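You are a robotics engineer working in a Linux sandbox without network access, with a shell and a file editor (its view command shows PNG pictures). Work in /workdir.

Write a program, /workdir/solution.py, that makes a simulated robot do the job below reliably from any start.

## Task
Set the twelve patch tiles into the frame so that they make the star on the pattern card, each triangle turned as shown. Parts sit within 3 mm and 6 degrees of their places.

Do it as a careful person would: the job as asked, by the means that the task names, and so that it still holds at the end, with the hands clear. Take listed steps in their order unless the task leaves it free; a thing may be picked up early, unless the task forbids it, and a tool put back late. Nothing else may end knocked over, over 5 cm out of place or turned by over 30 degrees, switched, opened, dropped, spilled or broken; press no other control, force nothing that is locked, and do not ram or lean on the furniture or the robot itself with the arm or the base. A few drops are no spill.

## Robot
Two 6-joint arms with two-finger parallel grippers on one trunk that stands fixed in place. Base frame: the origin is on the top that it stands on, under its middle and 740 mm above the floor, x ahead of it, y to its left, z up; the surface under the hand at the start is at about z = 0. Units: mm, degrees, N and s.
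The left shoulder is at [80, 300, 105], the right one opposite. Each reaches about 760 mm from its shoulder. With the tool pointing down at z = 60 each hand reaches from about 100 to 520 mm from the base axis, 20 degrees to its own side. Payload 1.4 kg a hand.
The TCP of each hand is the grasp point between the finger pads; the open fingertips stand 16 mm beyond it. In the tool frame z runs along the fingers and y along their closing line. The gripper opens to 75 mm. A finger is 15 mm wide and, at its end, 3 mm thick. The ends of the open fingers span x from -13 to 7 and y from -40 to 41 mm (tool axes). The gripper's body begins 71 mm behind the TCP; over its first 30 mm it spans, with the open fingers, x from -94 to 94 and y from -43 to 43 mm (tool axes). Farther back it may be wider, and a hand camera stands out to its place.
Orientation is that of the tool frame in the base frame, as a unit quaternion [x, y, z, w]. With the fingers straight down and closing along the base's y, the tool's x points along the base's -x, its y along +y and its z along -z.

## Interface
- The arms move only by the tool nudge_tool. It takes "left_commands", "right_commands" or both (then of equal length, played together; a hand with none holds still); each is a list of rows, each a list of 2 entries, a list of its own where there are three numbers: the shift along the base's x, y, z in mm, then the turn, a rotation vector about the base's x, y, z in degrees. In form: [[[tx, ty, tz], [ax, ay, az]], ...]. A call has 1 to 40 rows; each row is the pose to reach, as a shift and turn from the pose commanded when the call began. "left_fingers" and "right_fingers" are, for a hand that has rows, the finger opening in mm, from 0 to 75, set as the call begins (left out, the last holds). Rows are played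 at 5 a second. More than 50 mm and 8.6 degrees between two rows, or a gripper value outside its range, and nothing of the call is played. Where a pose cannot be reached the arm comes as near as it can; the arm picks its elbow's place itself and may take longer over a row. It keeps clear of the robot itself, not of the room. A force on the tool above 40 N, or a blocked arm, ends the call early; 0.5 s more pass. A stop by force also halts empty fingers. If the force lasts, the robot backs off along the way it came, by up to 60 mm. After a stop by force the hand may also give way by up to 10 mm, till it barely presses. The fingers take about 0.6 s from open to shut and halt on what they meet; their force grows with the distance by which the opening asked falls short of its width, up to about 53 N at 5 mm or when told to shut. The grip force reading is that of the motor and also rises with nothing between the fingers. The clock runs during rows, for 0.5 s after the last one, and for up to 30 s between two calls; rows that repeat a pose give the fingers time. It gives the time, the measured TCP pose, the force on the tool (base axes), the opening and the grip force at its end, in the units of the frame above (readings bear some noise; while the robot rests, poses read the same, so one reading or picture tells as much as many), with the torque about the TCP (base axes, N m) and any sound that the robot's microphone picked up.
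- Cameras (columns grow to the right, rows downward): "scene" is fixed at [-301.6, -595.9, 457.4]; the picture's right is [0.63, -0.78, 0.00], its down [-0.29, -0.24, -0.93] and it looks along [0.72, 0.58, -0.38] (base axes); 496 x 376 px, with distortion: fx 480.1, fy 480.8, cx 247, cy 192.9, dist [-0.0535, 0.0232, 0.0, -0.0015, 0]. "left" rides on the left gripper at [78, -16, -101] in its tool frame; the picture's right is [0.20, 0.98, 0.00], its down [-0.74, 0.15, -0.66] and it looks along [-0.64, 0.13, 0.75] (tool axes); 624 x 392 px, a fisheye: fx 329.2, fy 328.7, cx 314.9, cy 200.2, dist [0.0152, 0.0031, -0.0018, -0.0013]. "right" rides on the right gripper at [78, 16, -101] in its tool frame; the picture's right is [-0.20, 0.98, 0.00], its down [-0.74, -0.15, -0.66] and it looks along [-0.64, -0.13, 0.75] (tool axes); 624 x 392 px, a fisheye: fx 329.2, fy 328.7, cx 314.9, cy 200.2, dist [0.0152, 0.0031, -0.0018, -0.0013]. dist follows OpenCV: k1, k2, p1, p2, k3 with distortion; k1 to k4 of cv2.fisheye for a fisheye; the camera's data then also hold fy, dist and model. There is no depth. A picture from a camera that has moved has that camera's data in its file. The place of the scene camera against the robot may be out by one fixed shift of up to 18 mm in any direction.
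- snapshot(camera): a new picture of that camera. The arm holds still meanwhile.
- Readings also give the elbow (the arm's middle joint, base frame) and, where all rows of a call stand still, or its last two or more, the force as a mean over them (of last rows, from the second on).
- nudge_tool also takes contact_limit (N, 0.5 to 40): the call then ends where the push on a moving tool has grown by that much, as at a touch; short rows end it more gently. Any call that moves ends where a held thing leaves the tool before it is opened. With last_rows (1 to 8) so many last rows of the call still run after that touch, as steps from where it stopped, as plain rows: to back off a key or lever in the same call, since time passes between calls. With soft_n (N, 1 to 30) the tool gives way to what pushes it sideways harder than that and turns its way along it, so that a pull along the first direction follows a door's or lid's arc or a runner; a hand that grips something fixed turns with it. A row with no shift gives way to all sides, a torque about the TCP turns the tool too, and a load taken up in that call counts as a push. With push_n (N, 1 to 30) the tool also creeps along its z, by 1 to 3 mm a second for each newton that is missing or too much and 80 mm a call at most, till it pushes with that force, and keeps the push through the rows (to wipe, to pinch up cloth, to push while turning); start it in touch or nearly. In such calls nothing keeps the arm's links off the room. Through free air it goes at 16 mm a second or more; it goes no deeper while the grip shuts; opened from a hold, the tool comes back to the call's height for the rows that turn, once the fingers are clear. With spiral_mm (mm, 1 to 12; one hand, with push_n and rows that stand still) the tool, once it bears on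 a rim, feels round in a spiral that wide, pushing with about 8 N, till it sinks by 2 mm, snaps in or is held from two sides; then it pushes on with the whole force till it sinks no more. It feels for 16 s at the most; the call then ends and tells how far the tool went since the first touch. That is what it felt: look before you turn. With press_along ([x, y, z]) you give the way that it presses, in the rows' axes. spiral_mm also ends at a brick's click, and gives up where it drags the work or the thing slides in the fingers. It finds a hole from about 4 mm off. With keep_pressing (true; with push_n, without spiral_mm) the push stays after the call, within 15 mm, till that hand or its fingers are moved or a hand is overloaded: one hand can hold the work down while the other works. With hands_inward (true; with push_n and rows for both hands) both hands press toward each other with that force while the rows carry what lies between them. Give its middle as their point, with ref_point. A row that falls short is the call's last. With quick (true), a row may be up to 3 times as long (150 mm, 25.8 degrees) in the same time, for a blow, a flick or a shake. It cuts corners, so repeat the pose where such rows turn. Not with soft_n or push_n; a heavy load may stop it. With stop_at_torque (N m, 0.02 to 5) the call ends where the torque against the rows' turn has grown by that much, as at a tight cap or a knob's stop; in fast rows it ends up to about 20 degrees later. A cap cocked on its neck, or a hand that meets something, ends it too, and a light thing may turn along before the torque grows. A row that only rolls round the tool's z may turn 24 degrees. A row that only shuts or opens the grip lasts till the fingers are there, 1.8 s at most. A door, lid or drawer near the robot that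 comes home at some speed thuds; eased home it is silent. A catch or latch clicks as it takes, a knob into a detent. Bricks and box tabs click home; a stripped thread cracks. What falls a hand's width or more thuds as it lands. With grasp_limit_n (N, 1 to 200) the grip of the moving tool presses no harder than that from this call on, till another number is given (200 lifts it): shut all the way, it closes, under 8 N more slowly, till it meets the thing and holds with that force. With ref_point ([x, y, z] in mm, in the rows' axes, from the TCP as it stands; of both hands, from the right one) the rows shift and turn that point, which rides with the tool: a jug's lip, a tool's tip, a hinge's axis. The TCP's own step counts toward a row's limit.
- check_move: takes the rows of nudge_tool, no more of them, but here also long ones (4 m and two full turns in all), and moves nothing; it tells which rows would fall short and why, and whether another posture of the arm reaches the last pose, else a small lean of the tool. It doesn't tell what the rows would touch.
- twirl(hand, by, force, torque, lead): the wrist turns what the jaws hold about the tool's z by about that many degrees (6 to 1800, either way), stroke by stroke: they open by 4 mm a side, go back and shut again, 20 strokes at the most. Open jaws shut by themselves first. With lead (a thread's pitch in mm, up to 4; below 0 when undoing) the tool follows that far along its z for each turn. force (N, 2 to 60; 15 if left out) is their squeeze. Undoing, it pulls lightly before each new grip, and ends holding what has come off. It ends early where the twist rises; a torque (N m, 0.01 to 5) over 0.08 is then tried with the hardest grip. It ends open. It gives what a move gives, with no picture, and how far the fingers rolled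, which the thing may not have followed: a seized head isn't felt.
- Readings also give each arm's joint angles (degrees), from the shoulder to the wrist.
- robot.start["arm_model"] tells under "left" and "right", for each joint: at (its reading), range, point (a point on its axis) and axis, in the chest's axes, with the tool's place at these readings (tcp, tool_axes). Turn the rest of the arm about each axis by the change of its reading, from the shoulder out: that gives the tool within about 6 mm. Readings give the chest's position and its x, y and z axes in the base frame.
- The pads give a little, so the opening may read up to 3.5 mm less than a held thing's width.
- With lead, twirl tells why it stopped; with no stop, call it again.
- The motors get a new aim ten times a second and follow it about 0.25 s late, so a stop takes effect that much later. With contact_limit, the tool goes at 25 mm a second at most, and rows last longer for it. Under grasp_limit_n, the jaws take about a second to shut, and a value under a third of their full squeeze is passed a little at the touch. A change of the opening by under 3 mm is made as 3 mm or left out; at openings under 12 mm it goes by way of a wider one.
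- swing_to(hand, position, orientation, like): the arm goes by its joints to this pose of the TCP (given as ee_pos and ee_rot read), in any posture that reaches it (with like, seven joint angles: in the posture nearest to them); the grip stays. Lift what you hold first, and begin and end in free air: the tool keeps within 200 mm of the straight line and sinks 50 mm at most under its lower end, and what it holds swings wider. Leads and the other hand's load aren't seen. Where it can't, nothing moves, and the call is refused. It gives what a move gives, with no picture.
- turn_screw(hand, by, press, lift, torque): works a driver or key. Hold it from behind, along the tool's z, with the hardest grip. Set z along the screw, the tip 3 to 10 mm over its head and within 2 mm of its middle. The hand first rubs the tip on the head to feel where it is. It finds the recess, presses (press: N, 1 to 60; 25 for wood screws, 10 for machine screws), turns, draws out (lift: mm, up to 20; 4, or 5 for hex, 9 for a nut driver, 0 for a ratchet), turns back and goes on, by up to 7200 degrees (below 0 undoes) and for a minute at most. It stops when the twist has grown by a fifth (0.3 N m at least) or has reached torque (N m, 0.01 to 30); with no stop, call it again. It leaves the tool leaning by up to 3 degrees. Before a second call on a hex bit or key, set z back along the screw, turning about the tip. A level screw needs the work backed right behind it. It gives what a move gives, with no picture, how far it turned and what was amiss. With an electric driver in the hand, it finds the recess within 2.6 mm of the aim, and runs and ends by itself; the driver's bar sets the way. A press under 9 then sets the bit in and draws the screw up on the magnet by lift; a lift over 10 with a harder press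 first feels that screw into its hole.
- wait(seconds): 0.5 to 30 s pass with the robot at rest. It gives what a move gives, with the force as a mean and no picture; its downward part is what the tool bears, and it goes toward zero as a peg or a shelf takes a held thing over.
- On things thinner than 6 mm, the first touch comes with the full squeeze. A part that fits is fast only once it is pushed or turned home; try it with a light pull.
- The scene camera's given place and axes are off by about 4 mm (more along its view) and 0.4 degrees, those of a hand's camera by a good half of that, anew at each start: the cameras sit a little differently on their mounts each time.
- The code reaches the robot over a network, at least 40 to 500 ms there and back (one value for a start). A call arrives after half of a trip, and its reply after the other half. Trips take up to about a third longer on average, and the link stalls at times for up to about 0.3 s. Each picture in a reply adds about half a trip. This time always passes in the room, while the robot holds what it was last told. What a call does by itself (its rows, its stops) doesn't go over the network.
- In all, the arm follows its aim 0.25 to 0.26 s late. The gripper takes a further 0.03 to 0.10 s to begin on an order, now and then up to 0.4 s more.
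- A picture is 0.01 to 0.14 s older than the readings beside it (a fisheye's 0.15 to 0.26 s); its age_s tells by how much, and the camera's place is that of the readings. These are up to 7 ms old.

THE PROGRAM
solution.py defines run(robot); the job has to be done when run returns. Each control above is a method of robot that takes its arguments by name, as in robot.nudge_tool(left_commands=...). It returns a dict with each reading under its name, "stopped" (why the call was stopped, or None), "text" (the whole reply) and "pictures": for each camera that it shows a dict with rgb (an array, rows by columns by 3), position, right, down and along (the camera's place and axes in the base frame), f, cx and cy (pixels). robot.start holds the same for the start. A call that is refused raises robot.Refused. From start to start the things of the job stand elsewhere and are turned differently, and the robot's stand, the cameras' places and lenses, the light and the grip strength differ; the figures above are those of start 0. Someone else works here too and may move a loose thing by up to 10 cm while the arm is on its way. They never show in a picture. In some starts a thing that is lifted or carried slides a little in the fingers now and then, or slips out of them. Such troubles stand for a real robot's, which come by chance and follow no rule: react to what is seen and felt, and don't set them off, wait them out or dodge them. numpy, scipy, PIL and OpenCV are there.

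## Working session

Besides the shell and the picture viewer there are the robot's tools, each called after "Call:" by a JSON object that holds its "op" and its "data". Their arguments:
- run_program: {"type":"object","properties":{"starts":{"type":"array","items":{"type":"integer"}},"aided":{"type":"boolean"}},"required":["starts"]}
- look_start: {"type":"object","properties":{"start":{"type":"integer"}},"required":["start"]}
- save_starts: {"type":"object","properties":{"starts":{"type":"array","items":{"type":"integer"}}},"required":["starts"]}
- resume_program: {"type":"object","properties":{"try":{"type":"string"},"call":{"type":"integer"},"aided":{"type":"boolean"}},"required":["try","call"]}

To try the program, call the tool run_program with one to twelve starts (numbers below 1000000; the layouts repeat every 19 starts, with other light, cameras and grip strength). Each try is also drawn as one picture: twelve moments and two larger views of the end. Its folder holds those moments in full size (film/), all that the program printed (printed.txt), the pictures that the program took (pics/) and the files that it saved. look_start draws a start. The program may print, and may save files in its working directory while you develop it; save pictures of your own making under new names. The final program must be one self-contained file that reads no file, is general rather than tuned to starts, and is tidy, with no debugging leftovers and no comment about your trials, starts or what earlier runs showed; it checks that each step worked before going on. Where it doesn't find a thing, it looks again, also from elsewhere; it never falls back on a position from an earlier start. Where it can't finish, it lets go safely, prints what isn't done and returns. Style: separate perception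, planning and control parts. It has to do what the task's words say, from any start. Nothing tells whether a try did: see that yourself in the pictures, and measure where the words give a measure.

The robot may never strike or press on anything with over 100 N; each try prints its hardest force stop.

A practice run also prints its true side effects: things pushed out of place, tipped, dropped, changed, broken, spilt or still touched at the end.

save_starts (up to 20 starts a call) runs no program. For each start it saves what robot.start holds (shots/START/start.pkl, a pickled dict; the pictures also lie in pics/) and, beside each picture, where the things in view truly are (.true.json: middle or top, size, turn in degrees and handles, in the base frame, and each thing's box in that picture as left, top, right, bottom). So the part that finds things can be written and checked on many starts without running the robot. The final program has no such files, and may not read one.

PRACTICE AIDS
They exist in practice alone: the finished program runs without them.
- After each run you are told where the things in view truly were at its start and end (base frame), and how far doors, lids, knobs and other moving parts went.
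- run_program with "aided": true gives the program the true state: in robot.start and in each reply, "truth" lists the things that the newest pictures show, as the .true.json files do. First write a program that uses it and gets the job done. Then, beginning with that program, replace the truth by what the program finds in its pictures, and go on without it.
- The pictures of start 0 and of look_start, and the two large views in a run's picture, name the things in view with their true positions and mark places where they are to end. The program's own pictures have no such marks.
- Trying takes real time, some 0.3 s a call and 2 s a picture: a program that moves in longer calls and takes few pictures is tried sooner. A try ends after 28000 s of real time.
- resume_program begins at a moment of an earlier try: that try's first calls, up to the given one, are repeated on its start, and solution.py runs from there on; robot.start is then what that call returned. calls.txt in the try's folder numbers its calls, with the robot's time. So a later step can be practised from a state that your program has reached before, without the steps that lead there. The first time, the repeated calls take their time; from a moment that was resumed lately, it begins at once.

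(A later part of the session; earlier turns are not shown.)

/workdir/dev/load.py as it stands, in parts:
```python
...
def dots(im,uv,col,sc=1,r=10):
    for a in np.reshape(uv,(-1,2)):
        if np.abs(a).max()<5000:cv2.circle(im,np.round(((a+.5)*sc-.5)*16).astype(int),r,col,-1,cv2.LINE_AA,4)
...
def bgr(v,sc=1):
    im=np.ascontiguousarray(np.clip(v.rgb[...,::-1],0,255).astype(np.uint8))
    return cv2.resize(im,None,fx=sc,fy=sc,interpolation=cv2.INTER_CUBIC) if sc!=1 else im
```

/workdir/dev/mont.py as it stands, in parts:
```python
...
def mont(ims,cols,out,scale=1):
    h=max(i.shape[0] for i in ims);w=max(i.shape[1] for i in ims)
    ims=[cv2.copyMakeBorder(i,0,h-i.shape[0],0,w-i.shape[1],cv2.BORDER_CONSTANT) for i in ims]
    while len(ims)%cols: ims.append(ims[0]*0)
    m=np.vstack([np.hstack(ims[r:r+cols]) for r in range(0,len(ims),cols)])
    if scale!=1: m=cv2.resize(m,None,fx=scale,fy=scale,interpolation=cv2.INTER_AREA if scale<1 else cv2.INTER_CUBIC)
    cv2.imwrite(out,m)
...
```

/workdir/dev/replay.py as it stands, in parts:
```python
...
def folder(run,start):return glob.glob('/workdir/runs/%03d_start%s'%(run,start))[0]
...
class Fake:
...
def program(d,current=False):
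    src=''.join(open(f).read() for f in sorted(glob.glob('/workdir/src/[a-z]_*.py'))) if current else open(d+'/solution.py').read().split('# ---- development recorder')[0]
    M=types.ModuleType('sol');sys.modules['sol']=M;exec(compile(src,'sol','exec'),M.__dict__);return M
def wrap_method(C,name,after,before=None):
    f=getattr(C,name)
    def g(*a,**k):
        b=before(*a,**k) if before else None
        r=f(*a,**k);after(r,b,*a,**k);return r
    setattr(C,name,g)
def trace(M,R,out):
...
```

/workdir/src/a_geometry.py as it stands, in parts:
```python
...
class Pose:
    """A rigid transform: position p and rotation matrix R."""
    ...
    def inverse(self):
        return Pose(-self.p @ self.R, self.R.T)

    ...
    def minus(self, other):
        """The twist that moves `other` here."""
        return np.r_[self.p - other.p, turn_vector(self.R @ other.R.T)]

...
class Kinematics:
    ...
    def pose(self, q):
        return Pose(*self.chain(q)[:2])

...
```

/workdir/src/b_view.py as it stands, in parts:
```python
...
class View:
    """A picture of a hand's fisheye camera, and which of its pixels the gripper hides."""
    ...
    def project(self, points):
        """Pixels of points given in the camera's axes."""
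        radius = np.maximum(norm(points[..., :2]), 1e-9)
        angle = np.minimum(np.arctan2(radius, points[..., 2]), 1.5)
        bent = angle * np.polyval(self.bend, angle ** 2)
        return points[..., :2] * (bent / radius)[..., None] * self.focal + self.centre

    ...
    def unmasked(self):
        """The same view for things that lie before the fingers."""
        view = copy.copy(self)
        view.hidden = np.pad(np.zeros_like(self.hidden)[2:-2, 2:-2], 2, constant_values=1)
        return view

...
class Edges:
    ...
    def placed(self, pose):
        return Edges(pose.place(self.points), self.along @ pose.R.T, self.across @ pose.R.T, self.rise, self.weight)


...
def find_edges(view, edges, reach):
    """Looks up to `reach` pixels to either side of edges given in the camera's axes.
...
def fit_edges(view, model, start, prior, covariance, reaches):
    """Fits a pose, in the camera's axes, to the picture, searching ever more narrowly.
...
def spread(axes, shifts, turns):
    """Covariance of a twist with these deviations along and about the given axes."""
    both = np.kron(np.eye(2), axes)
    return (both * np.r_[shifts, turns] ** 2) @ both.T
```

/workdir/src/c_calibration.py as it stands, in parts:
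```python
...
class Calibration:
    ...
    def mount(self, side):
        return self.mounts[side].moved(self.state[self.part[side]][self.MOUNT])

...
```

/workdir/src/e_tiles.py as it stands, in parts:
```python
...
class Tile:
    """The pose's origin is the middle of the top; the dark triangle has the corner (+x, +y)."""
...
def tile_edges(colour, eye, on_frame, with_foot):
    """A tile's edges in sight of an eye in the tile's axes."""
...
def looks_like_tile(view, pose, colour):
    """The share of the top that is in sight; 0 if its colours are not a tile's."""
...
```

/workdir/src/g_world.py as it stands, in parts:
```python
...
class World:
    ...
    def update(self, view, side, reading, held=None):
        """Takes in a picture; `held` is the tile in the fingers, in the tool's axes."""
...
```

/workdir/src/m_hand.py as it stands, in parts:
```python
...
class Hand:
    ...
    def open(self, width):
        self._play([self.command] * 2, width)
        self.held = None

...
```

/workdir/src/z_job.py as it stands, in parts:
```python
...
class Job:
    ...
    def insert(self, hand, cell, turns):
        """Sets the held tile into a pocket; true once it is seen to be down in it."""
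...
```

```bash
cd /workdir && cat dev/mont.py; grep -n "held None" /tmp/trace_7_0.txt /tmp/trace_7_3.txt | cut -c1-190; sed -n 1,70p /tmp/trace_7_0.txt | cut -c1-220
```

```text
import sys,cv2,numpy as np
def mont(ims,cols,out,scale=1):
    h=max(i.shape[0] for i in ims);w=max(i.shape[1] for i in ims)
    ims=[cv2.copyMakeBorder(i,0,h-i.shape[0],0,w-i.shape[1],cv2.BORDER_CONSTANT) for i in ims]
    while len(ims)%cols: ims.append(ims[0]*0)
    m=np.vstack([np.hstack(ims[r:r+cols]) for r in range(0,len(ims),cols)])
    if scale!=1: m=cv2.resize(m,None,fx=scale,fy=scale,interpolation=cv2.INTER_AREA if scale<1 else cv2.INTER_CUBIC)
    cv2.imwrite(out,m)
if __name__=='__main__':
    ims=[]
    for f in sys.argv[3:]:
        i=cv2.imread(f);cv2.putText(i,f.split('/')[-1],(5,15),0,.5,(0,255,0),1);ims.append(i)
    mont(ims,int(sys.argv[2]),sys.argv[1])
/tmp/trace_7_0.txt:30:  51     look r 063_right [378.3 -56.9  41.4] frame True 323/334 s1.9 seen 0 known 11 open 12 held None F [-4.8 -4.8 -1.9]
/tmp/trace_7_0.txt:42:  71     look r 087_right [376.3  -0.1  78.2] frame True 329/351 s1.1 seen 1 known 11 open 11 held None F [-4.2 -2.8 -2.4]
/tmp/trace_7_0.txt:138: 227     look l 262_left [313.4  65.9  75.9] frame True 259/260 s0.6 seen 4 known 11 open 6 held None F [ 1.9 -2.8  1. ]
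/tmp/trace_7_0.txt:149: 244     look l 280_left [312.2 125.3  55.6] frame True 221/225 s1.1 seen 3 known 11 open 5 held None F [-0.2 -0.6  1. ]
/tmp/trace_7_0.txt:209: 341     look r 384_right [315.9   2.4  76. ] frame True 192/192 s1.7 seen 5 known 11 open 3 held None F [4.5 5.4 0.6]
/tmp/trace_7_0.txt:229: 373     look l 417_left [315.2   9.4  76.3] frame True 143/154 s0.9 seen 4 known 11 open 4 held None F [ 2.7 -2.7  0.1]
/tmp/trace_7_0.txt:240: 390     look r 435_right [249.2   4.5  58. ] frame True 235/241 s4.0 seen 3 known 11 open 2 held None F [-0.7 -0.4  2. ]
/tmp/trace_7_0.txt:250: 405     look r 451_right [255.    0.   77.5] frame True 117/158 s1.9 seen 7 known 11 open 2 held None F [3.4 5.3 0.4]
/tmp/trace_7_0.txt:260: 419     look r 466_right [249.5   2.3  78.7] frame True 252/269 s1.5 seen 4 known 11 open 2 held None F [-0.8 -1.8 -0.3]
/tmp/trace_7_0.txt:282: 451     look r 499_right [253.6  58.6  56.8] frame False 87/91 seen 6 known 11 open 3 held None F [-2.6 -4.1 -1.5]
/tmp/trace_7_0.txt:305: 487     look r 537_right [247.7   2.8  77.8] frame True 206/229 s1.4 seen 4 known 11 open 1 held None F [-1.1 -2.4 -0.4]
/tmp/trace_7_0.txt:326: 516     look r 567_right [244.9   4.   78.1] frame True 177/215 s1.0 seen 3 known 11 open 1 held None F [-1.2 -1.9 -0.1]
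/tmp/trace_7_0.txt:338: 534     look r 586_right [248.3   4.3  47.5] frame True 186/201 s2.0 seen 4 known 11 open 1 held None F [2.7 2.5 6.7]
/tmp/trace_7_0.txt:339: 536     look r 588_right [249.9   5.1  79.3] frame True 219/223 s1.4 seen 4 known 11 open 1 held None F [-2.  -1.8 -0.7]
/tmp/trace_7_0.txt:349: 550     look r 602_right [253.3   0.9  76.4] frame True 104/128 s1.2 seen 7 known 11 open 1 held None F [-1.9 -1.8 -1.5]
/tmp/trace_7_0.txt:359: 564     look r 617_right [248.9   4.   78.4] frame True 221/237 s0.9 seen 5 known 11 open 2 held None F [-2.1 -1.3 -1.6]
/tmp/trace_7_0.txt:383: 600     look r 654_right [246.5   2.3  78.5] frame True 204/233 s1.0 seen 4 known 11 open 1 held None F [-1.7 -2.2 -1.2]
/tmp/trace_7_3.txt:35:  56     look r 073_right [ 397.6 -107.2   77.5] frame True 341/362 s1.0 seen 0 known 11 open 12 held None F [-0.5  0.2  0.7]
/tmp/trace_7_3.txt:85: 136     look r 165_right [ 337.1 -108.4   77.2] frame True 293/307 s0.9 seen 2 known 11 open 9 held None F [-2.3 -1.5  0.1]
/tmp/trace_7_3.txt:171: 271     look r 310_right [ 274.1 -165.8   76.2] frame True 284/292 s1.1 seen 1 known 11 open 8 held None F [-2.3 -0.5 -0.9]
/tmp/trace_7_3.txt:181: 285     look r 325_right [ 276.  -165.    76.5] frame True 158/160 s1.0 seen 1 known 11 open 8 held None F [-1.4 -0.2  0.6]
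/tmp/trace_7_3.txt:191: 299     look r 340_right [ 269.4 -164.3   78.3] frame True 295/306 s0.6 seen 2 known 11 open 8 held None F [-1.4 -1.3 -1.7]
/tmp/trace_7_3.txt:232: 365     look l 410_left [335.1  12.7  54.4] frame True 124/131 s2.5 seen 3 known 10 open 7 held None F [-3.8  4.  -1.1]
/tmp/trace_7_3.txt:314: 500     look r 551_right [338.6 -50.3  40. ] frame True 159/171 s2.2 seen 5 known 11 open 5 held None F [2.4 1.4 0.5]
/tmp/trace_7_3.txt:338: 538     look l 590_left [277.7  15.9  75.5] frame True 168/180 s1.3 seen 7 known 11 open 4 held None F [-2.3  2.4 -0.8]
/tmp/trace_7_3.txt:358: 568     look l 621_left [275.4 -45.5  76.7] frame True 162/168 s0.8 seen 5 known 11 open 3 held None F [-2.9  2.9 -1.1]
/tmp/trace_7_3.txt:368: 582     look l 635_left [279.7 -38.1  78.7] frame True 182/198 s1.8 seen 6 known 11 open 3 held None F [ 1.6 -1.6  0.1]
/tmp/trace_7_3.txt:391: 618     look l 673_left [216.1 -43.4  75.2] frame True 252/256 s1.6 seen 5 known 11 open 3 held None F [ 3.3 -4.1 -0.1]
/tmp/trace_7_3.txt:401: 632     look l 687_left [219.2 -42.7  76.5] frame True 107/126 s1.9 seen 7 known 11 open 2 held None F [-0.8  3.8 -1.3]
/tmp/trace_7_3.txt:421: 665     look r 721_right [ 217.2 -105.    77.7] frame True 111/126 s1.0 seen 7 known 11 open 2 held None F [ 0.3  2.5 -0.7]
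/tmp/trace_7_3.txt:431: 680     look r 737_right [ 214.5 -103.1   76.4] frame True 255/255 s0.8 seen 5 known 11 open 2 held None F [ 0.  0. -1.]
/tmp/trace_7_3.txt:441: 695     look r 752_right [218.7 -46.1  77.4] frame True 111/111 s0.8 seen 7 known 11 open 3 held None F [-1.1 -1.5 -0.6]
   2     look l 002_left [249.4 150.  125.6] frame False 143/224 85/187 50/56 48/64 seen 0 known 0 open   F [ 1.7 -1.7  0.7]
   4     look l 005_left [320.6 146.8 125.1] frame True 231/239 seen 0 known 0 open   F [-2.7  2.1 -0.8]
   6     look l 008_left [220.3 100.3 123.9] frame True 480/485 s1.1 seen 0 known 0 open   F [ 1.4 -1.   1. ]
   6   find_frame True
   6   read_card
   8   survey
  10     look l 013_left [320.6 178.1 116.6] frame True 526/549 s1.7 seen 3 known 3 open 12  F [-3.   1.2 -1.4]
  12     look l 015_left [340.5 375.6 115. ] frame False 68/68 seen 2 known 4 open 12  F [-4.5  0.7 -3. ]
  14     look l 018_left [252.6 351.5 114.5] frame False 83/143 seen 5 known 6 open 12  F [1.9 0.8 0.5]
  16     look l 020_left [226.  183.5 114.8] frame True 323/339 s1.9 seen 6 known 6 open 12  F [ 0.1 -0.5  1.1]
  19     look r 024_right [ 253.8 -142.8  124.5] frame True 522/579 s1.5 seen 4 known 10 open 12  F [0.3 1.  0.7]
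  21     look r 027_right [ 317.9 -138.4  124.5] frame True 367/393 s1.3 seen 2 known 10 open 12  F [-1.9 -1.2 -1.4]
  21   find_frame True
  21   survey
  23     look r 029_right [ 326.3 -178.6  115.2] frame True 544/568 s2.1 seen 4 known 11 open 12  F [ 1.   1.  -0.7]
  25     look r 032_right [ 341.4 -374.7  115. ] frame False 0/0 seen 4 known 11 open 12  F [-1.2  0.2 -0.6]
  27     look r 034_right [ 252.5 -352.1  114.8] frame False 0/9 seen 4 known 12 open 12  F [ 1.8 -0.9  0.9]
  27 MOVE right blue [ 206.6 -308.1   27.5] yaw -1 tilt 3.2 None -> (2, 0) 0 pitch 0
  30     look r 038_right [ 207.1 -307.    77.3] frame False 0/4 seen 3 known 12 open 12  F [ 0.9 -0.2  0. ]
  32     look r 040_right [ 209.2 -309.2   33.5] frame False 0/0 seen 2 known 12 open 12  F [-0.2 -1.   0.4]
  34     shut 43.3
  35   pick True
  37     look r 047_right [380.  -57.3  77.2] frame True 405/416 s0.4 seen 0 known 11 open 12 held[-3.7 -0.2  6.2] rel[ 1.2  0.5 33.9 -0.8 -0.5 -0.1] F [-2.2 -2.7 -0.8]
  39     look r 049_right [377.2 -58.9  53.1] frame True 370/388 s1.2 seen 0 known 11 open 12 held[-3.8 -0.   6.2] rel[-1.9 -0.9  9.8 -0.7  0.3 -0. ] F [-0.3 -0.1  0.1]
  41     look r 051_right [379.2 -57.2  54.4] frame True 371/387 s0.8 seen 0 known 11 open 12 held[-3.4 -0.1  6. ] rel[ 0.2  0.6 11.3  0.   0.2 -0.2] F [1.7 1.9 1.6]
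  43     look r 054_right [379.7 -58.9  47.6] frame True 343/359 s1.9 seen 0 known 11 open 12 held[-3.6 -0.1  6.1] rel[ 1.  -0.9  4.5  0.1 -0.5  0.2] F [ 3.   3.6 11.1]
  45     look r 056_right [380.3 -58.6  74. ] frame True 402/416 s3.1 seen 0 known 11 open 12 held[-3.7 -0.2  6.2] rel[ 1.9 -0.2 30.8  0.1 -0.4  0.1] F [-0.1 -0.3 -1.3]
  47     look r 058_right [377.8 -59.2  56.9] frame True 379/393 s0.7 seen 0 known 11 open 12 held[-3.5 -0.2  5.9] rel[-0.7 -0.9 14.1 -0.   0.2 -0.1] F [0.7 0.4 1.4]
  49     look r 060_right [378.6 -58.8  53.6] frame True 369/384 s2.0 seen 0 known 11 open 12 held[-3.5 -0.2  6. ] rel[ 0.3 -0.  10.7  0.   0.3 -0.1] F [3.1 3.6 1.4]
  51     look r 063_right [378.3 -56.9  41.4] frame True 323/334 s1.9 seen 0 known 11 open 12 held None F [-4.8 -4.8 -1.9]
  53     look r 065_right [378.  -57.9  75. ] frame True 407/423 s1.7 seen 0 known 11 open 12 held[-3.6 -0.4  6.3] rel[ 0.1  0.6 31.8  0.2 -0.3 -0.1] F [ 2.   1.1 -0.8]
  55     look r 067_right [377.  -59.   56.9] frame True 377/396 s1.1 seen 0 known 11 open 12 held[-3.3 -0.2  5.7] rel[-1.1 -0.6 14.3 -0.3  0.2 -0. ] F [2.6 1.3 0.6]
  57     look r 070_right [378.1 -58.2  53.1] frame True 371/384 s1.4 seen 0 known 11 open 12 held[-3.3 -0.2  5.7] rel[-0.2  0.2 10.5 -0.4  0.3  0.1] F [-1.8 -1.6 -0.9]
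  59     look r 072_right [378.2 -56.9  41.3] frame True 326/335 s1.7 seen 0 known 11 open 12 held[-4.  -0.5  6.7] rel[ 1.2  2.  -2.4  1.7 -0.   0.6] F [-3.9 -2.2 -0.8]
  59   insert True
  62     look r 076_right [377.1 -56.9  71.8] frame True 426/458 s0.9 seen 1 known 12 open 11  F [ 1.1  0.7 -1.2]
  62 MOVE right red [ 504.7 -315.3   24.6] yaw 102 tilt 0.3 None -> (2, 1) 2 pitch 10
  65     look r 080_right [ 501.4 -317.2   79.5] frame False 0/1 seen 2 known 12 open 11  F [ 5.4 -1.   1.1]
  67     look r 082_right [ 497.3 -314.5   31.3] frame False 0/0 seen 2 known 12 open 11  F [-0.1 -0.4  1.1]
  68     shut 42.9
  69   pick True
  71     look r 087_right [376.3  -0.1  78.2] frame True 329/351 s1.1 seen 1 known 11 open 11 held None F [-4.2 -2.8 -2.4]
  71   line_up False
  71   insert False
  71   put_back
  76     look r 093_right [ 498.8 -314.5   72.8] frame False 0/0 seen 2 known 12 open 11  F [-0.4 -0.4 -1. ]
  76 MOVE right red [ 503.5 -314.2   23.1] yaw 101 tilt 0.6 None -> (2, 1) 2 pitch 10
  79     look r 097_right [ 503.  -308.6   78.5] frame False 0/0 seen 3 known 12 open 11  F [-6.   1.1 -1. ]
  81     look r 099_right [ 500.5 -312.2   29.8] frame False 0/0 seen 2 known 12 open 11  F [ 4.5 -0.7  1.3]
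  82     shut 42.9
  83   pick True
  85     look r 104_right [373.    5.5  78.4] frame True 269/273 s0.4 seen 2 known 11 open 11 held[-4.  -0.7  8.8] rel[ 2.1 -0.2 33.5 -0.1 -1.5  0.1] F [-3.6 -3.2 -0.6]
  87     look r 106_right [370.2   5.   56.3] frame True 279/287 s2.0 seen 2 known 11 open 11 held[-4.1 -0.6  9.1] rel[-0.8 -0.3 10.9  0.3 -0.2  0.1] F [1.4 1.9 0.1]
  89     look r 109_right [370.6   5.9  48.1] frame True 262/276 s2.4 seen 2 known 11 open 11 held[-4.  -0.6  9. ] rel[-0.1 -0.1  2.8  0.4  0.  -0.2] F [1.5 2.4 6.3]
  89   insert True
  92     look r 112_right [369.7   5.1  70.6] frame True 284/323 s1.8 seen 3 known 12 open 11  F [-0.4  1.  -1.1]
  92 MOVE left red [376.4   5.5  38.3] yaw -179 tilt 9.5 None -> (2, 1) 2 pitch 10
  96     look l 117_left [377.8   3.5  76.9] frame True 294/304 s1.1 seen 4 known 12 open 11  F [-4.8  4.5 -1.4]
  98     look l 119_left [372.4   7.5  43.2] frame True 265/275 s2.1 seen 3 known 12 open 11  F [-2.1  1.6  0.3]
 100     shut 42.9
 101   pick True
 103     look l 125_left [371.5   4.9  75.5] frame True 274/278 s1.5 seen 2 known 11 open 11 held[-2.7  0.8 11. ] rel[-0.3  1.8 28.1  0.3 -0.2  0. ] F [ 3.3 -2.7 -0.2]
 105     look l 127_left [371.5   3.3  60. ] frame True 265/277 s1.0 seen 2 known 11 open 11 held[-2.9  0.8 11.4] rel[-0.1  0.1 12.1  0.1 -0.3 -0.2] F [ 1.1 -0.7  0.9]
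 107     look l 130_left [371.9   2.5  50.6] frame True 258/278 s2.0 seen 2 known 11 open 11 held[-2.9  0.8 11.5] rel[-0.2 -1.4  2.7 -0.4 -0.5  0.1] F [ 2.1 -0.8  7.3]
 107   insert True
 110     look l 133_left [373.1   1.3  74. ] frame True 289/324 s1.1 seen 4 known 12 open 11  F [-2.4  2.2 -0.2]
 110 MOVE left red [377.3   4.7  38.5] yaw -177 tilt 9.6 None -> (2, 1) 2 pitch 10
 113     look l 136_left [379.7   3.5  78.5] frame True 298/305 s0.9 seen 4 known 12 open 11  F [-7.1  4.3 -1.9]
 115     look l 138_left [372.7   7.5  44. ] frame True 269/279 s2.9 seen 3 known 12 open 11  F [ 2.4 -1.8  0.8]
 117     shut 42.9
```

```bash
cd /workdir && cat > dev/dump.py <<'EOF'
"""dump.py RUN START : replays and stores every look's context in /tmp/looks_RUN_START.pkl"""
import sys,pickle,numpy as np
sys.path.insert(0,'/workdir/dev')
from replay import *
run,start=int(sys.argv[1]),sys.argv[2]
d=folder(run,start);R=Fake(d);M=program(d);out=[]
T=lambda p:None if p is None else (p.p.copy(),p.R.copy())
def before(job,hand):
    c=job.world.calibration
    return dict(mount=T(c.mount(hand.side)),held=hand.held and (hand.held.colour,T(hand.held.pose)),opening=hand.opening,tiles_before=[(t.colour,T(t.pose),t.seat) for t in job.world.tiles])
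def after(r,b,job,hand):
    pic=R.L[R.i][2]['pictures'][hand.side]
    b.update(i=R.i,file=R.files[R.i],side=hand.side,pic=pic,camera=T(hand.camera),tool=T(hand.pose),reading=T(hand.reading),wframe=T(job.world.frame),frame=T(r.frame),sheld=T(r.held),
      seen=[(t.colour,T(t.pose),t.seat) for t in r.tiles],force=np.array(R.last[hand.side+'_contact_force']),command=T(hand.command))
    out.append(b)
wrap_method(M.Job,'look',after,before)
trace(M,R,open('/tmp/trace_%s_%s.txt'%(run,start),'w'))
try:M.run(R)
except End:pass
pickle.dump(out,open('/tmp/looks_%s_%s.pkl'%(run,start),'wb'))
EOF
export OMP_NUM_THREADS=1 OPENBLAS_NUM_THREADS=1
(python3 dev/dump.py 7 0 & python3 dev/dump.py 7 3 & wait); ls -la /tmp/looks*
```

```text
All twelve tiles sit in the frame as the card shows.
Not done: no right tile sits in row 4 column 3, row 4 column 2.
-rw-r--r-- 1 agent agent 891262 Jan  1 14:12 /tmp/looks_7_0.pkl
-rw-r--r-- 1 agent agent 993463 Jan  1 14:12 /tmp/looks_7_3.pkl
```

```bash
cd /workdir && cat >> dev/load.py <<'EOF'
def PP(t): return None if t is None else Pose(*t)
def looks(run,start):
    L=pickle.load(open('/tmp/looks_%s_%s.pkl'%(run,start),'rb'))
    for l in L:
        for k in('mount','camera','tool','reading','wframe','frame','sheld','command'):l[k]=PP(l[k])
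        if l['held']:l['held']=Tile(l['held'][0],PP(l['held'][1]))
        for k in('tiles_before','seen'):l[k]=[Tile(c,PP(p),seat=s) for c,p,s in l[k]]
        l['name']='%s_%s/%s'%(run,start,l['file'].split('/')[-1][:-4])
    return L
def view_of(l): return View({**l['pic'],'rgb':cv2.imread(l['file'])[...,::-1]},l['mount'],l['opening'])
EOF
cat > dev/t12.py <<'EOF'
import sys;sys.path.insert(0,'/workdir/dev')
from load import *
ims=[]
for s in(0,3):
  for l in looks(7,s):
    if l['held'] and l['sheld'] is None:
        v=view_of(l).unmasked();back=l['mount'].inverse();prior=back@l['held'].pose;cov=spread(back.R,(8,1.5,8),(.7,12,.7));col=l['held'].colour
        fit=fit_edges(v,lambda pose,_:tile_edges(col,pose.inverse().p,True,True),prior,prior,cov,(14,9,6,4,2.5,2))
        print(l['name'],col,fit.matched,fit.in_sight,'%.2f'%fit.share,'%.2f'%looks_like_tile(v,fit.pose,col),(l['mount']@fit.pose).minus(l['held'].pose))
        e=tile_edges(col,fit.pose.inverse().p,True,True).placed(fit.pose)
        t,n,ins,f=find_edges(v,e,2);px=v.project(e.points);ok=f&(np.abs(((px-t)*n).sum(1))<1)
        im=bgr(v,2);dots(im,px[ok],(0,255,0),2,16);dots(im,px[~ok],(0,0,255),2,16)
        im=im[220:700,380:900].copy();cv2.putText(im,l['name'],(5,15),0,.5,(0,255,255),1);ims.append(im)
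mont(ims[0:24:2],4,'/tmp/a.png',.9)
EOF
python3 dev/t12.py
```

```text
7_0/063_right blue 51 72 0.71 1.00 [-0.61 -0.29  0.9   0.16 -0.94 -0.26]
7_0/087_right red 56 86 0.65 1.00 [-2.15 -0.51  2.66 -0.1  -1.68 -0.01]
7_0/262_left red 55 86 0.64 0.00 [-0.87  1.14  2.56  0.09 -2.28  0.18]
7_0/280_left blue 46 72 0.64 1.00 [ 1.14  0.36 -2.71  0.19 -7.78 -1.11]
7_0/384_right red 59 86 0.69 1.00 [-0.42 -0.26  1.85  0.36  0.2  -0.28]
7_0/417_left red 51 86 0.59 1.00 [-0.7   0.87  4.77 -0.67  4.2   0.68]
7_0/435_right blue 49 72 0.68 1.00 [ 0.53  0.13 -0.68 -0.14  0.06 -0.03]
7_0/451_right blue 58 86 0.67 1.00 [-2.   -0.3   0.79 -0.23 -0.81 -0.61]
7_0/466_right blue 51 72 0.71 1.00 [-2.07 -0.72  2.08 -0.2  -1.79 -0.35]
7_0/499_right blue 49 72 0.68 1.00 [ 0.44  0.08 -0.59 -0.15 -0.9  -0.21]
7_0/537_right blue 48 72 0.67 1.00 [-2.17 -0.92  1.88 -0.28 -0.48  0.03]
7_0/567_right blue 48 72 0.67 1.00 [-0.47 -0.75  1.96 -0.18 -2.07 -0.36]
7_0/586_right blue 50 72 0.69 1.00 [-0.04 -0.05  0.13 -0.17 -0.19 -0.14]
7_0/588_right blue 50 72 0.69 1.00 [ 0.25  0.   -0.29 -0.26  0.18 -0.05]
7_0/602_right blue 61 86 0.71 1.00 [-0.26 -0.3   1.74 -0.11 -0.56 -0.8 ]
7_0/617_right blue 50 72 0.69 1.00 [-1.4  -0.81  3.2  -0.2  -1.86 -0.38]
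7_0/654_right blue 48 72 0.67 1.00 [-2.73 -0.92  2.36 -0.38 -0.87  0.25]
7_3/073_right blue 69 86 0.80 0.00 [-0.16 -0.5   2.    0.19 -3.13 -0.12]
7_3/165_right red 51 86 0.59 1.00 [-1.83 -0.86  2.13 -0.53 -1.84  0.4 ]
7_3/310_right blue 61 86 0.71 1.00 [-2.08 -0.86  0.61 -0.14 -0.56  0.35]
7_3/325_right blue 61 86 0.71 0.00 [-1.32 -0.31  2.11 -0.28 -0.9  -0.51]
7_3/340_right blue 61 86 0.71 1.00 [-1.9  -0.66  2.31 -0.32 -1.17  0.13]
7_3/410_left blue 51 72 0.71 1.00 [-1.53  0.56  1.44  0.36 -0.29  0.11]
7_3/551_right red 58 86 0.67 1.00 [-0.45 -0.09  0.49 -0.07 -0.34  0.01]
7_3/590_left blue 55 86 0.64 1.00 [-1.85  0.83  1.46  0.3  -0.97 -0.19]
7_3/621_left red 61 86 0.71 1.00 [-1.87  1.01  3.78  0.45 -2.24  0.38]
7_3/635_left red 57 86 0.66 1.00 [-0.97  0.7   2.42  0.02 -1.29  0.35]
7_3/673_left blue 49 72 0.68 1.00 [-0.81  0.78  2.62 -0.11 -2.19  0.1 ]
7_3/687_left blue 73 86 0.85 0.00 [-1.65  0.16  1.45 -0.21  0.42  0.48]
7_3/721_right blue 70 86 0.81 0.00 [-1.85 -0.07  0.75 -0.27 -1.14 -0.51]
7_3/737_right blue 47 72 0.65 1.00 [-1.99 -0.63  2.48 -0.44 -1.34 -0.08]
7_3/752_right blue 48 72 0.67 1.00 [-1.96 -0.59  3.59 -0.49 -1.59  0.21]
```

View /tmp/a.png

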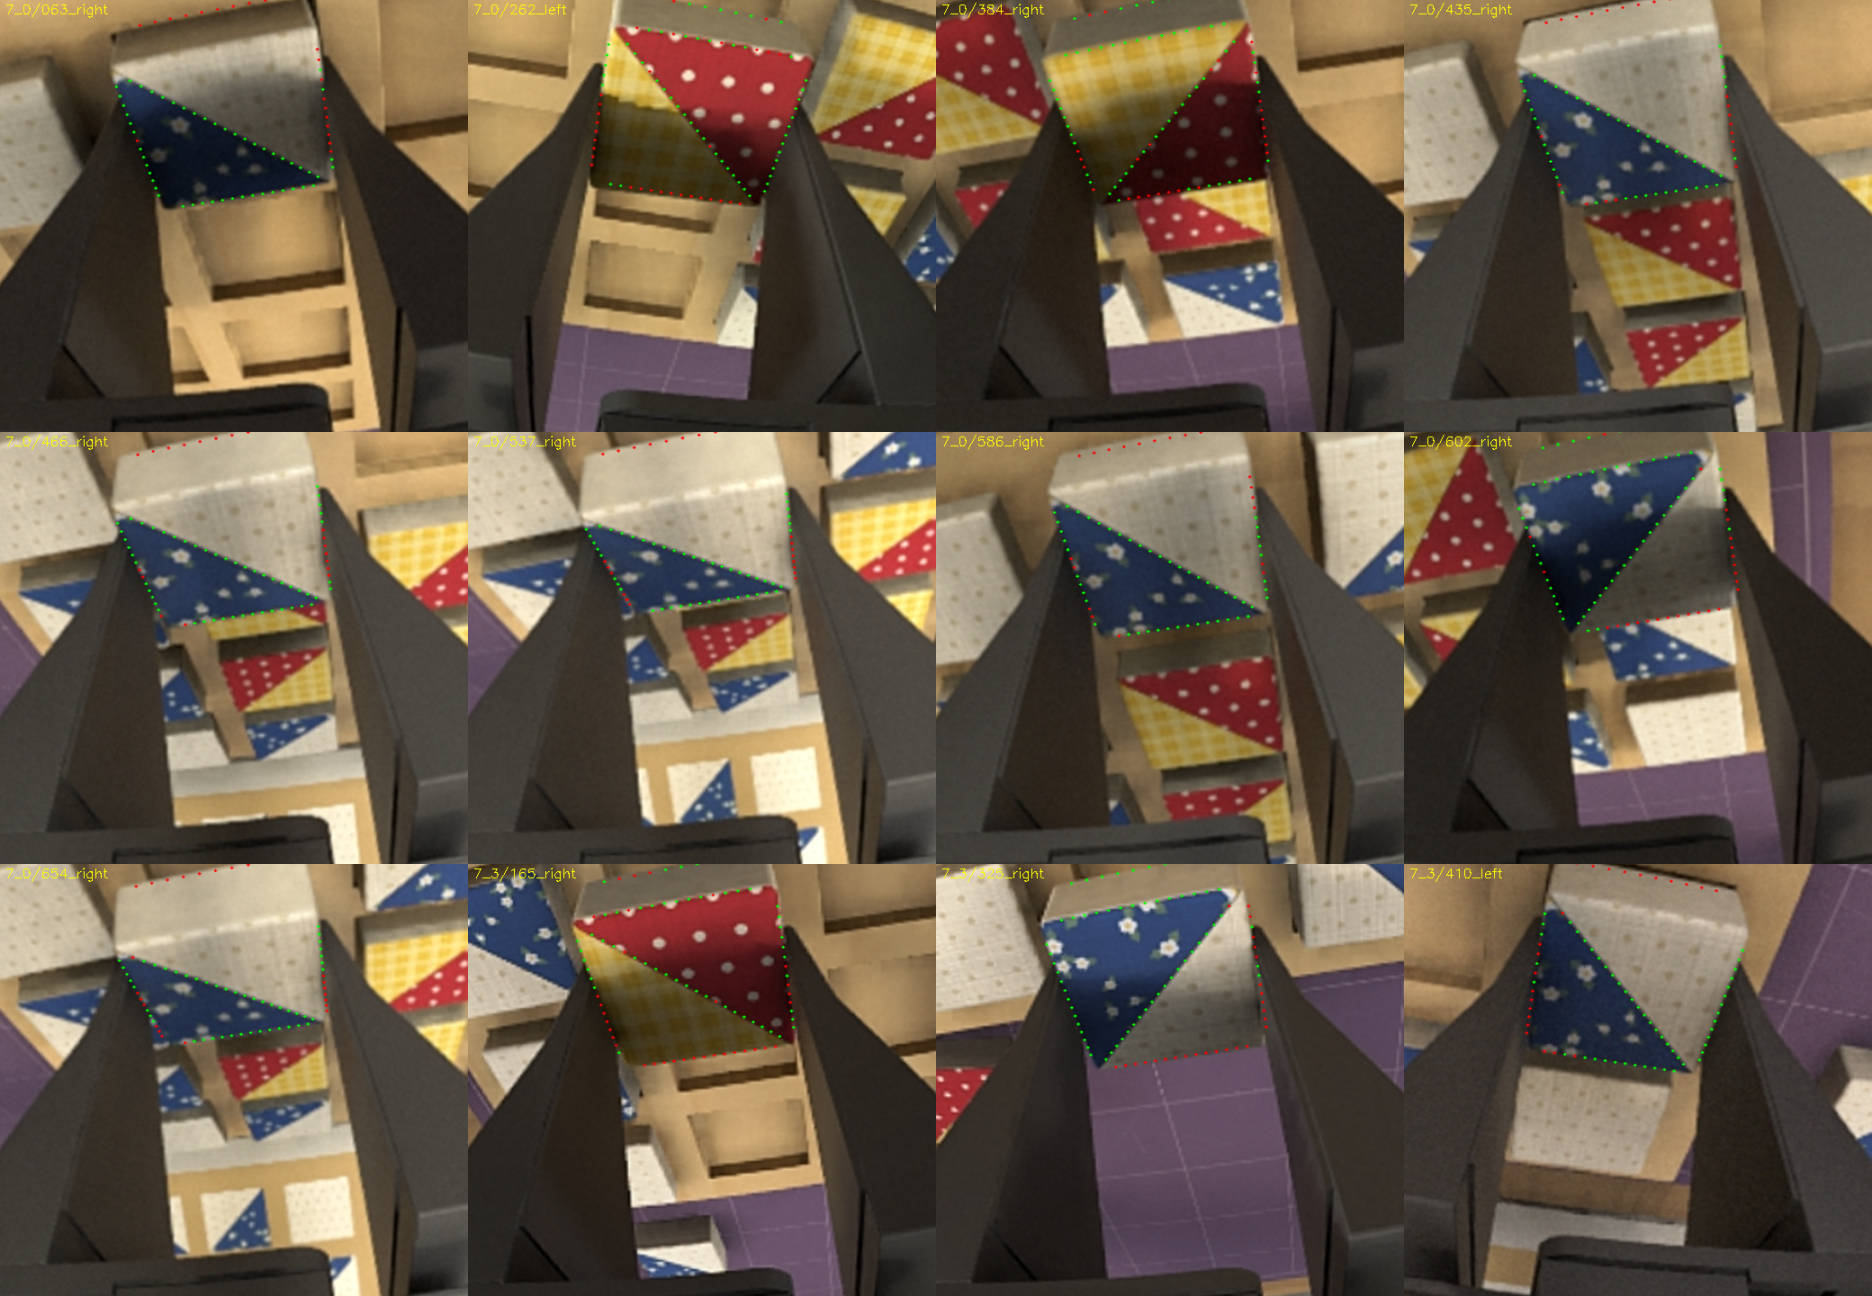

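```bash
cd /workdir && ls shots | head -30; python3 - <<'EOF'
import json,glob
f=sorted(glob.glob('shots/0/pics/*scene*.true.json'))[0]
T=json.load(open(f))
print(json.dumps(T)[:1800])
EOF
cat > /tmp/z.py <<'EOF'
import sys;sys.path.insert(0,'/workdir/dev')
from load import *
L={l['name']:l for l in looks(7,0)}
ims=[]
for n in('7_0/099_right','7_0/106_right','7_0/040_right','7_0/051_right'):
    v=view_of(L[n]);im=bgr(v,5)[95*5:250*5,225*5:405*5].copy();ims.append(im)
mont(ims,2,'/tmp/a.png')
EOF
python3 /tmp/z.py
```

```text
0
1
10
11
12
13
14
15
16
17
18
2
3
4
5
6
7
8
9
{"time_s": 0.0, "things": [{"name": "red patch tile", "centre": [430.0, -165.0, 18.0], "size": [45.0, 45.0, 19.0], "yaw": -83.0, "tilt": 0, "foot_top_z": [8.0, 27.0], "box": [292, 226, 320, 248]}, {"name": "blue patch tile", "centre": [470.0, -252.0, 18.0], "size": [45.0, 45.0, 19.0], "yaw": -166.0, "tilt": 0, "foot_top_z": [8.0, 27.0], "box": [340, 231, 369, 254]}, {"name": "blue patch tile", "centre": [457.0, 234.0, 18.0], "size": [45.0, 45.0, 19.0], "yaw": 158.0, "tilt": 0, "foot_top_z": [8.0, 27.0], "box": [165, 179, 188, 195]}, {"name": "red patch tile", "centre": [265.0, 210.0, 18.0], "size": [45.0, 45.0, 19.0], "yaw": -176.0, "tilt": 0, "foot_top_z": [8.0, 27.0], "box": [105, 205, 134, 223]}, {"name": "blue patch tile", "centre": [339.0, 236.0, 18.0], "size": [45.0, 45.0, 19.0], "yaw": 176.0, "tilt": 0, "foot_top_z": [8.0, 27.0], "box": [125, 192, 153, 210]}, {"name": "blue patch tile", "centre": [301.0, -321.0, 18.0], "size": [45.0, 45.0, 19.0], "yaw": -81.0, "tilt": 0, "foot_top_z": [8.0, 27.0], "box": [327, 279, 363, 309]}, {"name": "red patch tile", "centre": [289.0, 335.0, 18.0], "size": [45.0, 45.0, 19.0], "yaw": 135.0, "tilt": 0, "foot_top_z": [8.0, 27.0], "box": [84, 190, 107, 204]}, {"name":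 "blue patch tile", "centre": [378.0, -351.0, 18.0], "size": [45.0, 45.0, 19.0], "yaw": 102.0, "tilt": 0, "foot_top_z": [8.0, 27.0], "box": [366, 266, 399, 294]}, {"name": "blue patch tile", "centre": [201.0, -309.0, 18.0], "size": [45.0, 45.0, 19.0], "yaw": 178.0, "tilt": 0, "foot_top_z": [8.0, 27.0], "box": [284, 303, 326, 339]}, {"name": "red patch tile", "centre": [495.0, -323.0, 18.0], "size": [45.0, 45.0, 19.0], "yaw": -80.0, "tilt": 0, "foot_top_z": [8.0, 27.0], "box": [380, 237, 410, 260]}, {"name": "blue patch tile", "centre": [411.0, 389.0, 18.0], "size": [4
```

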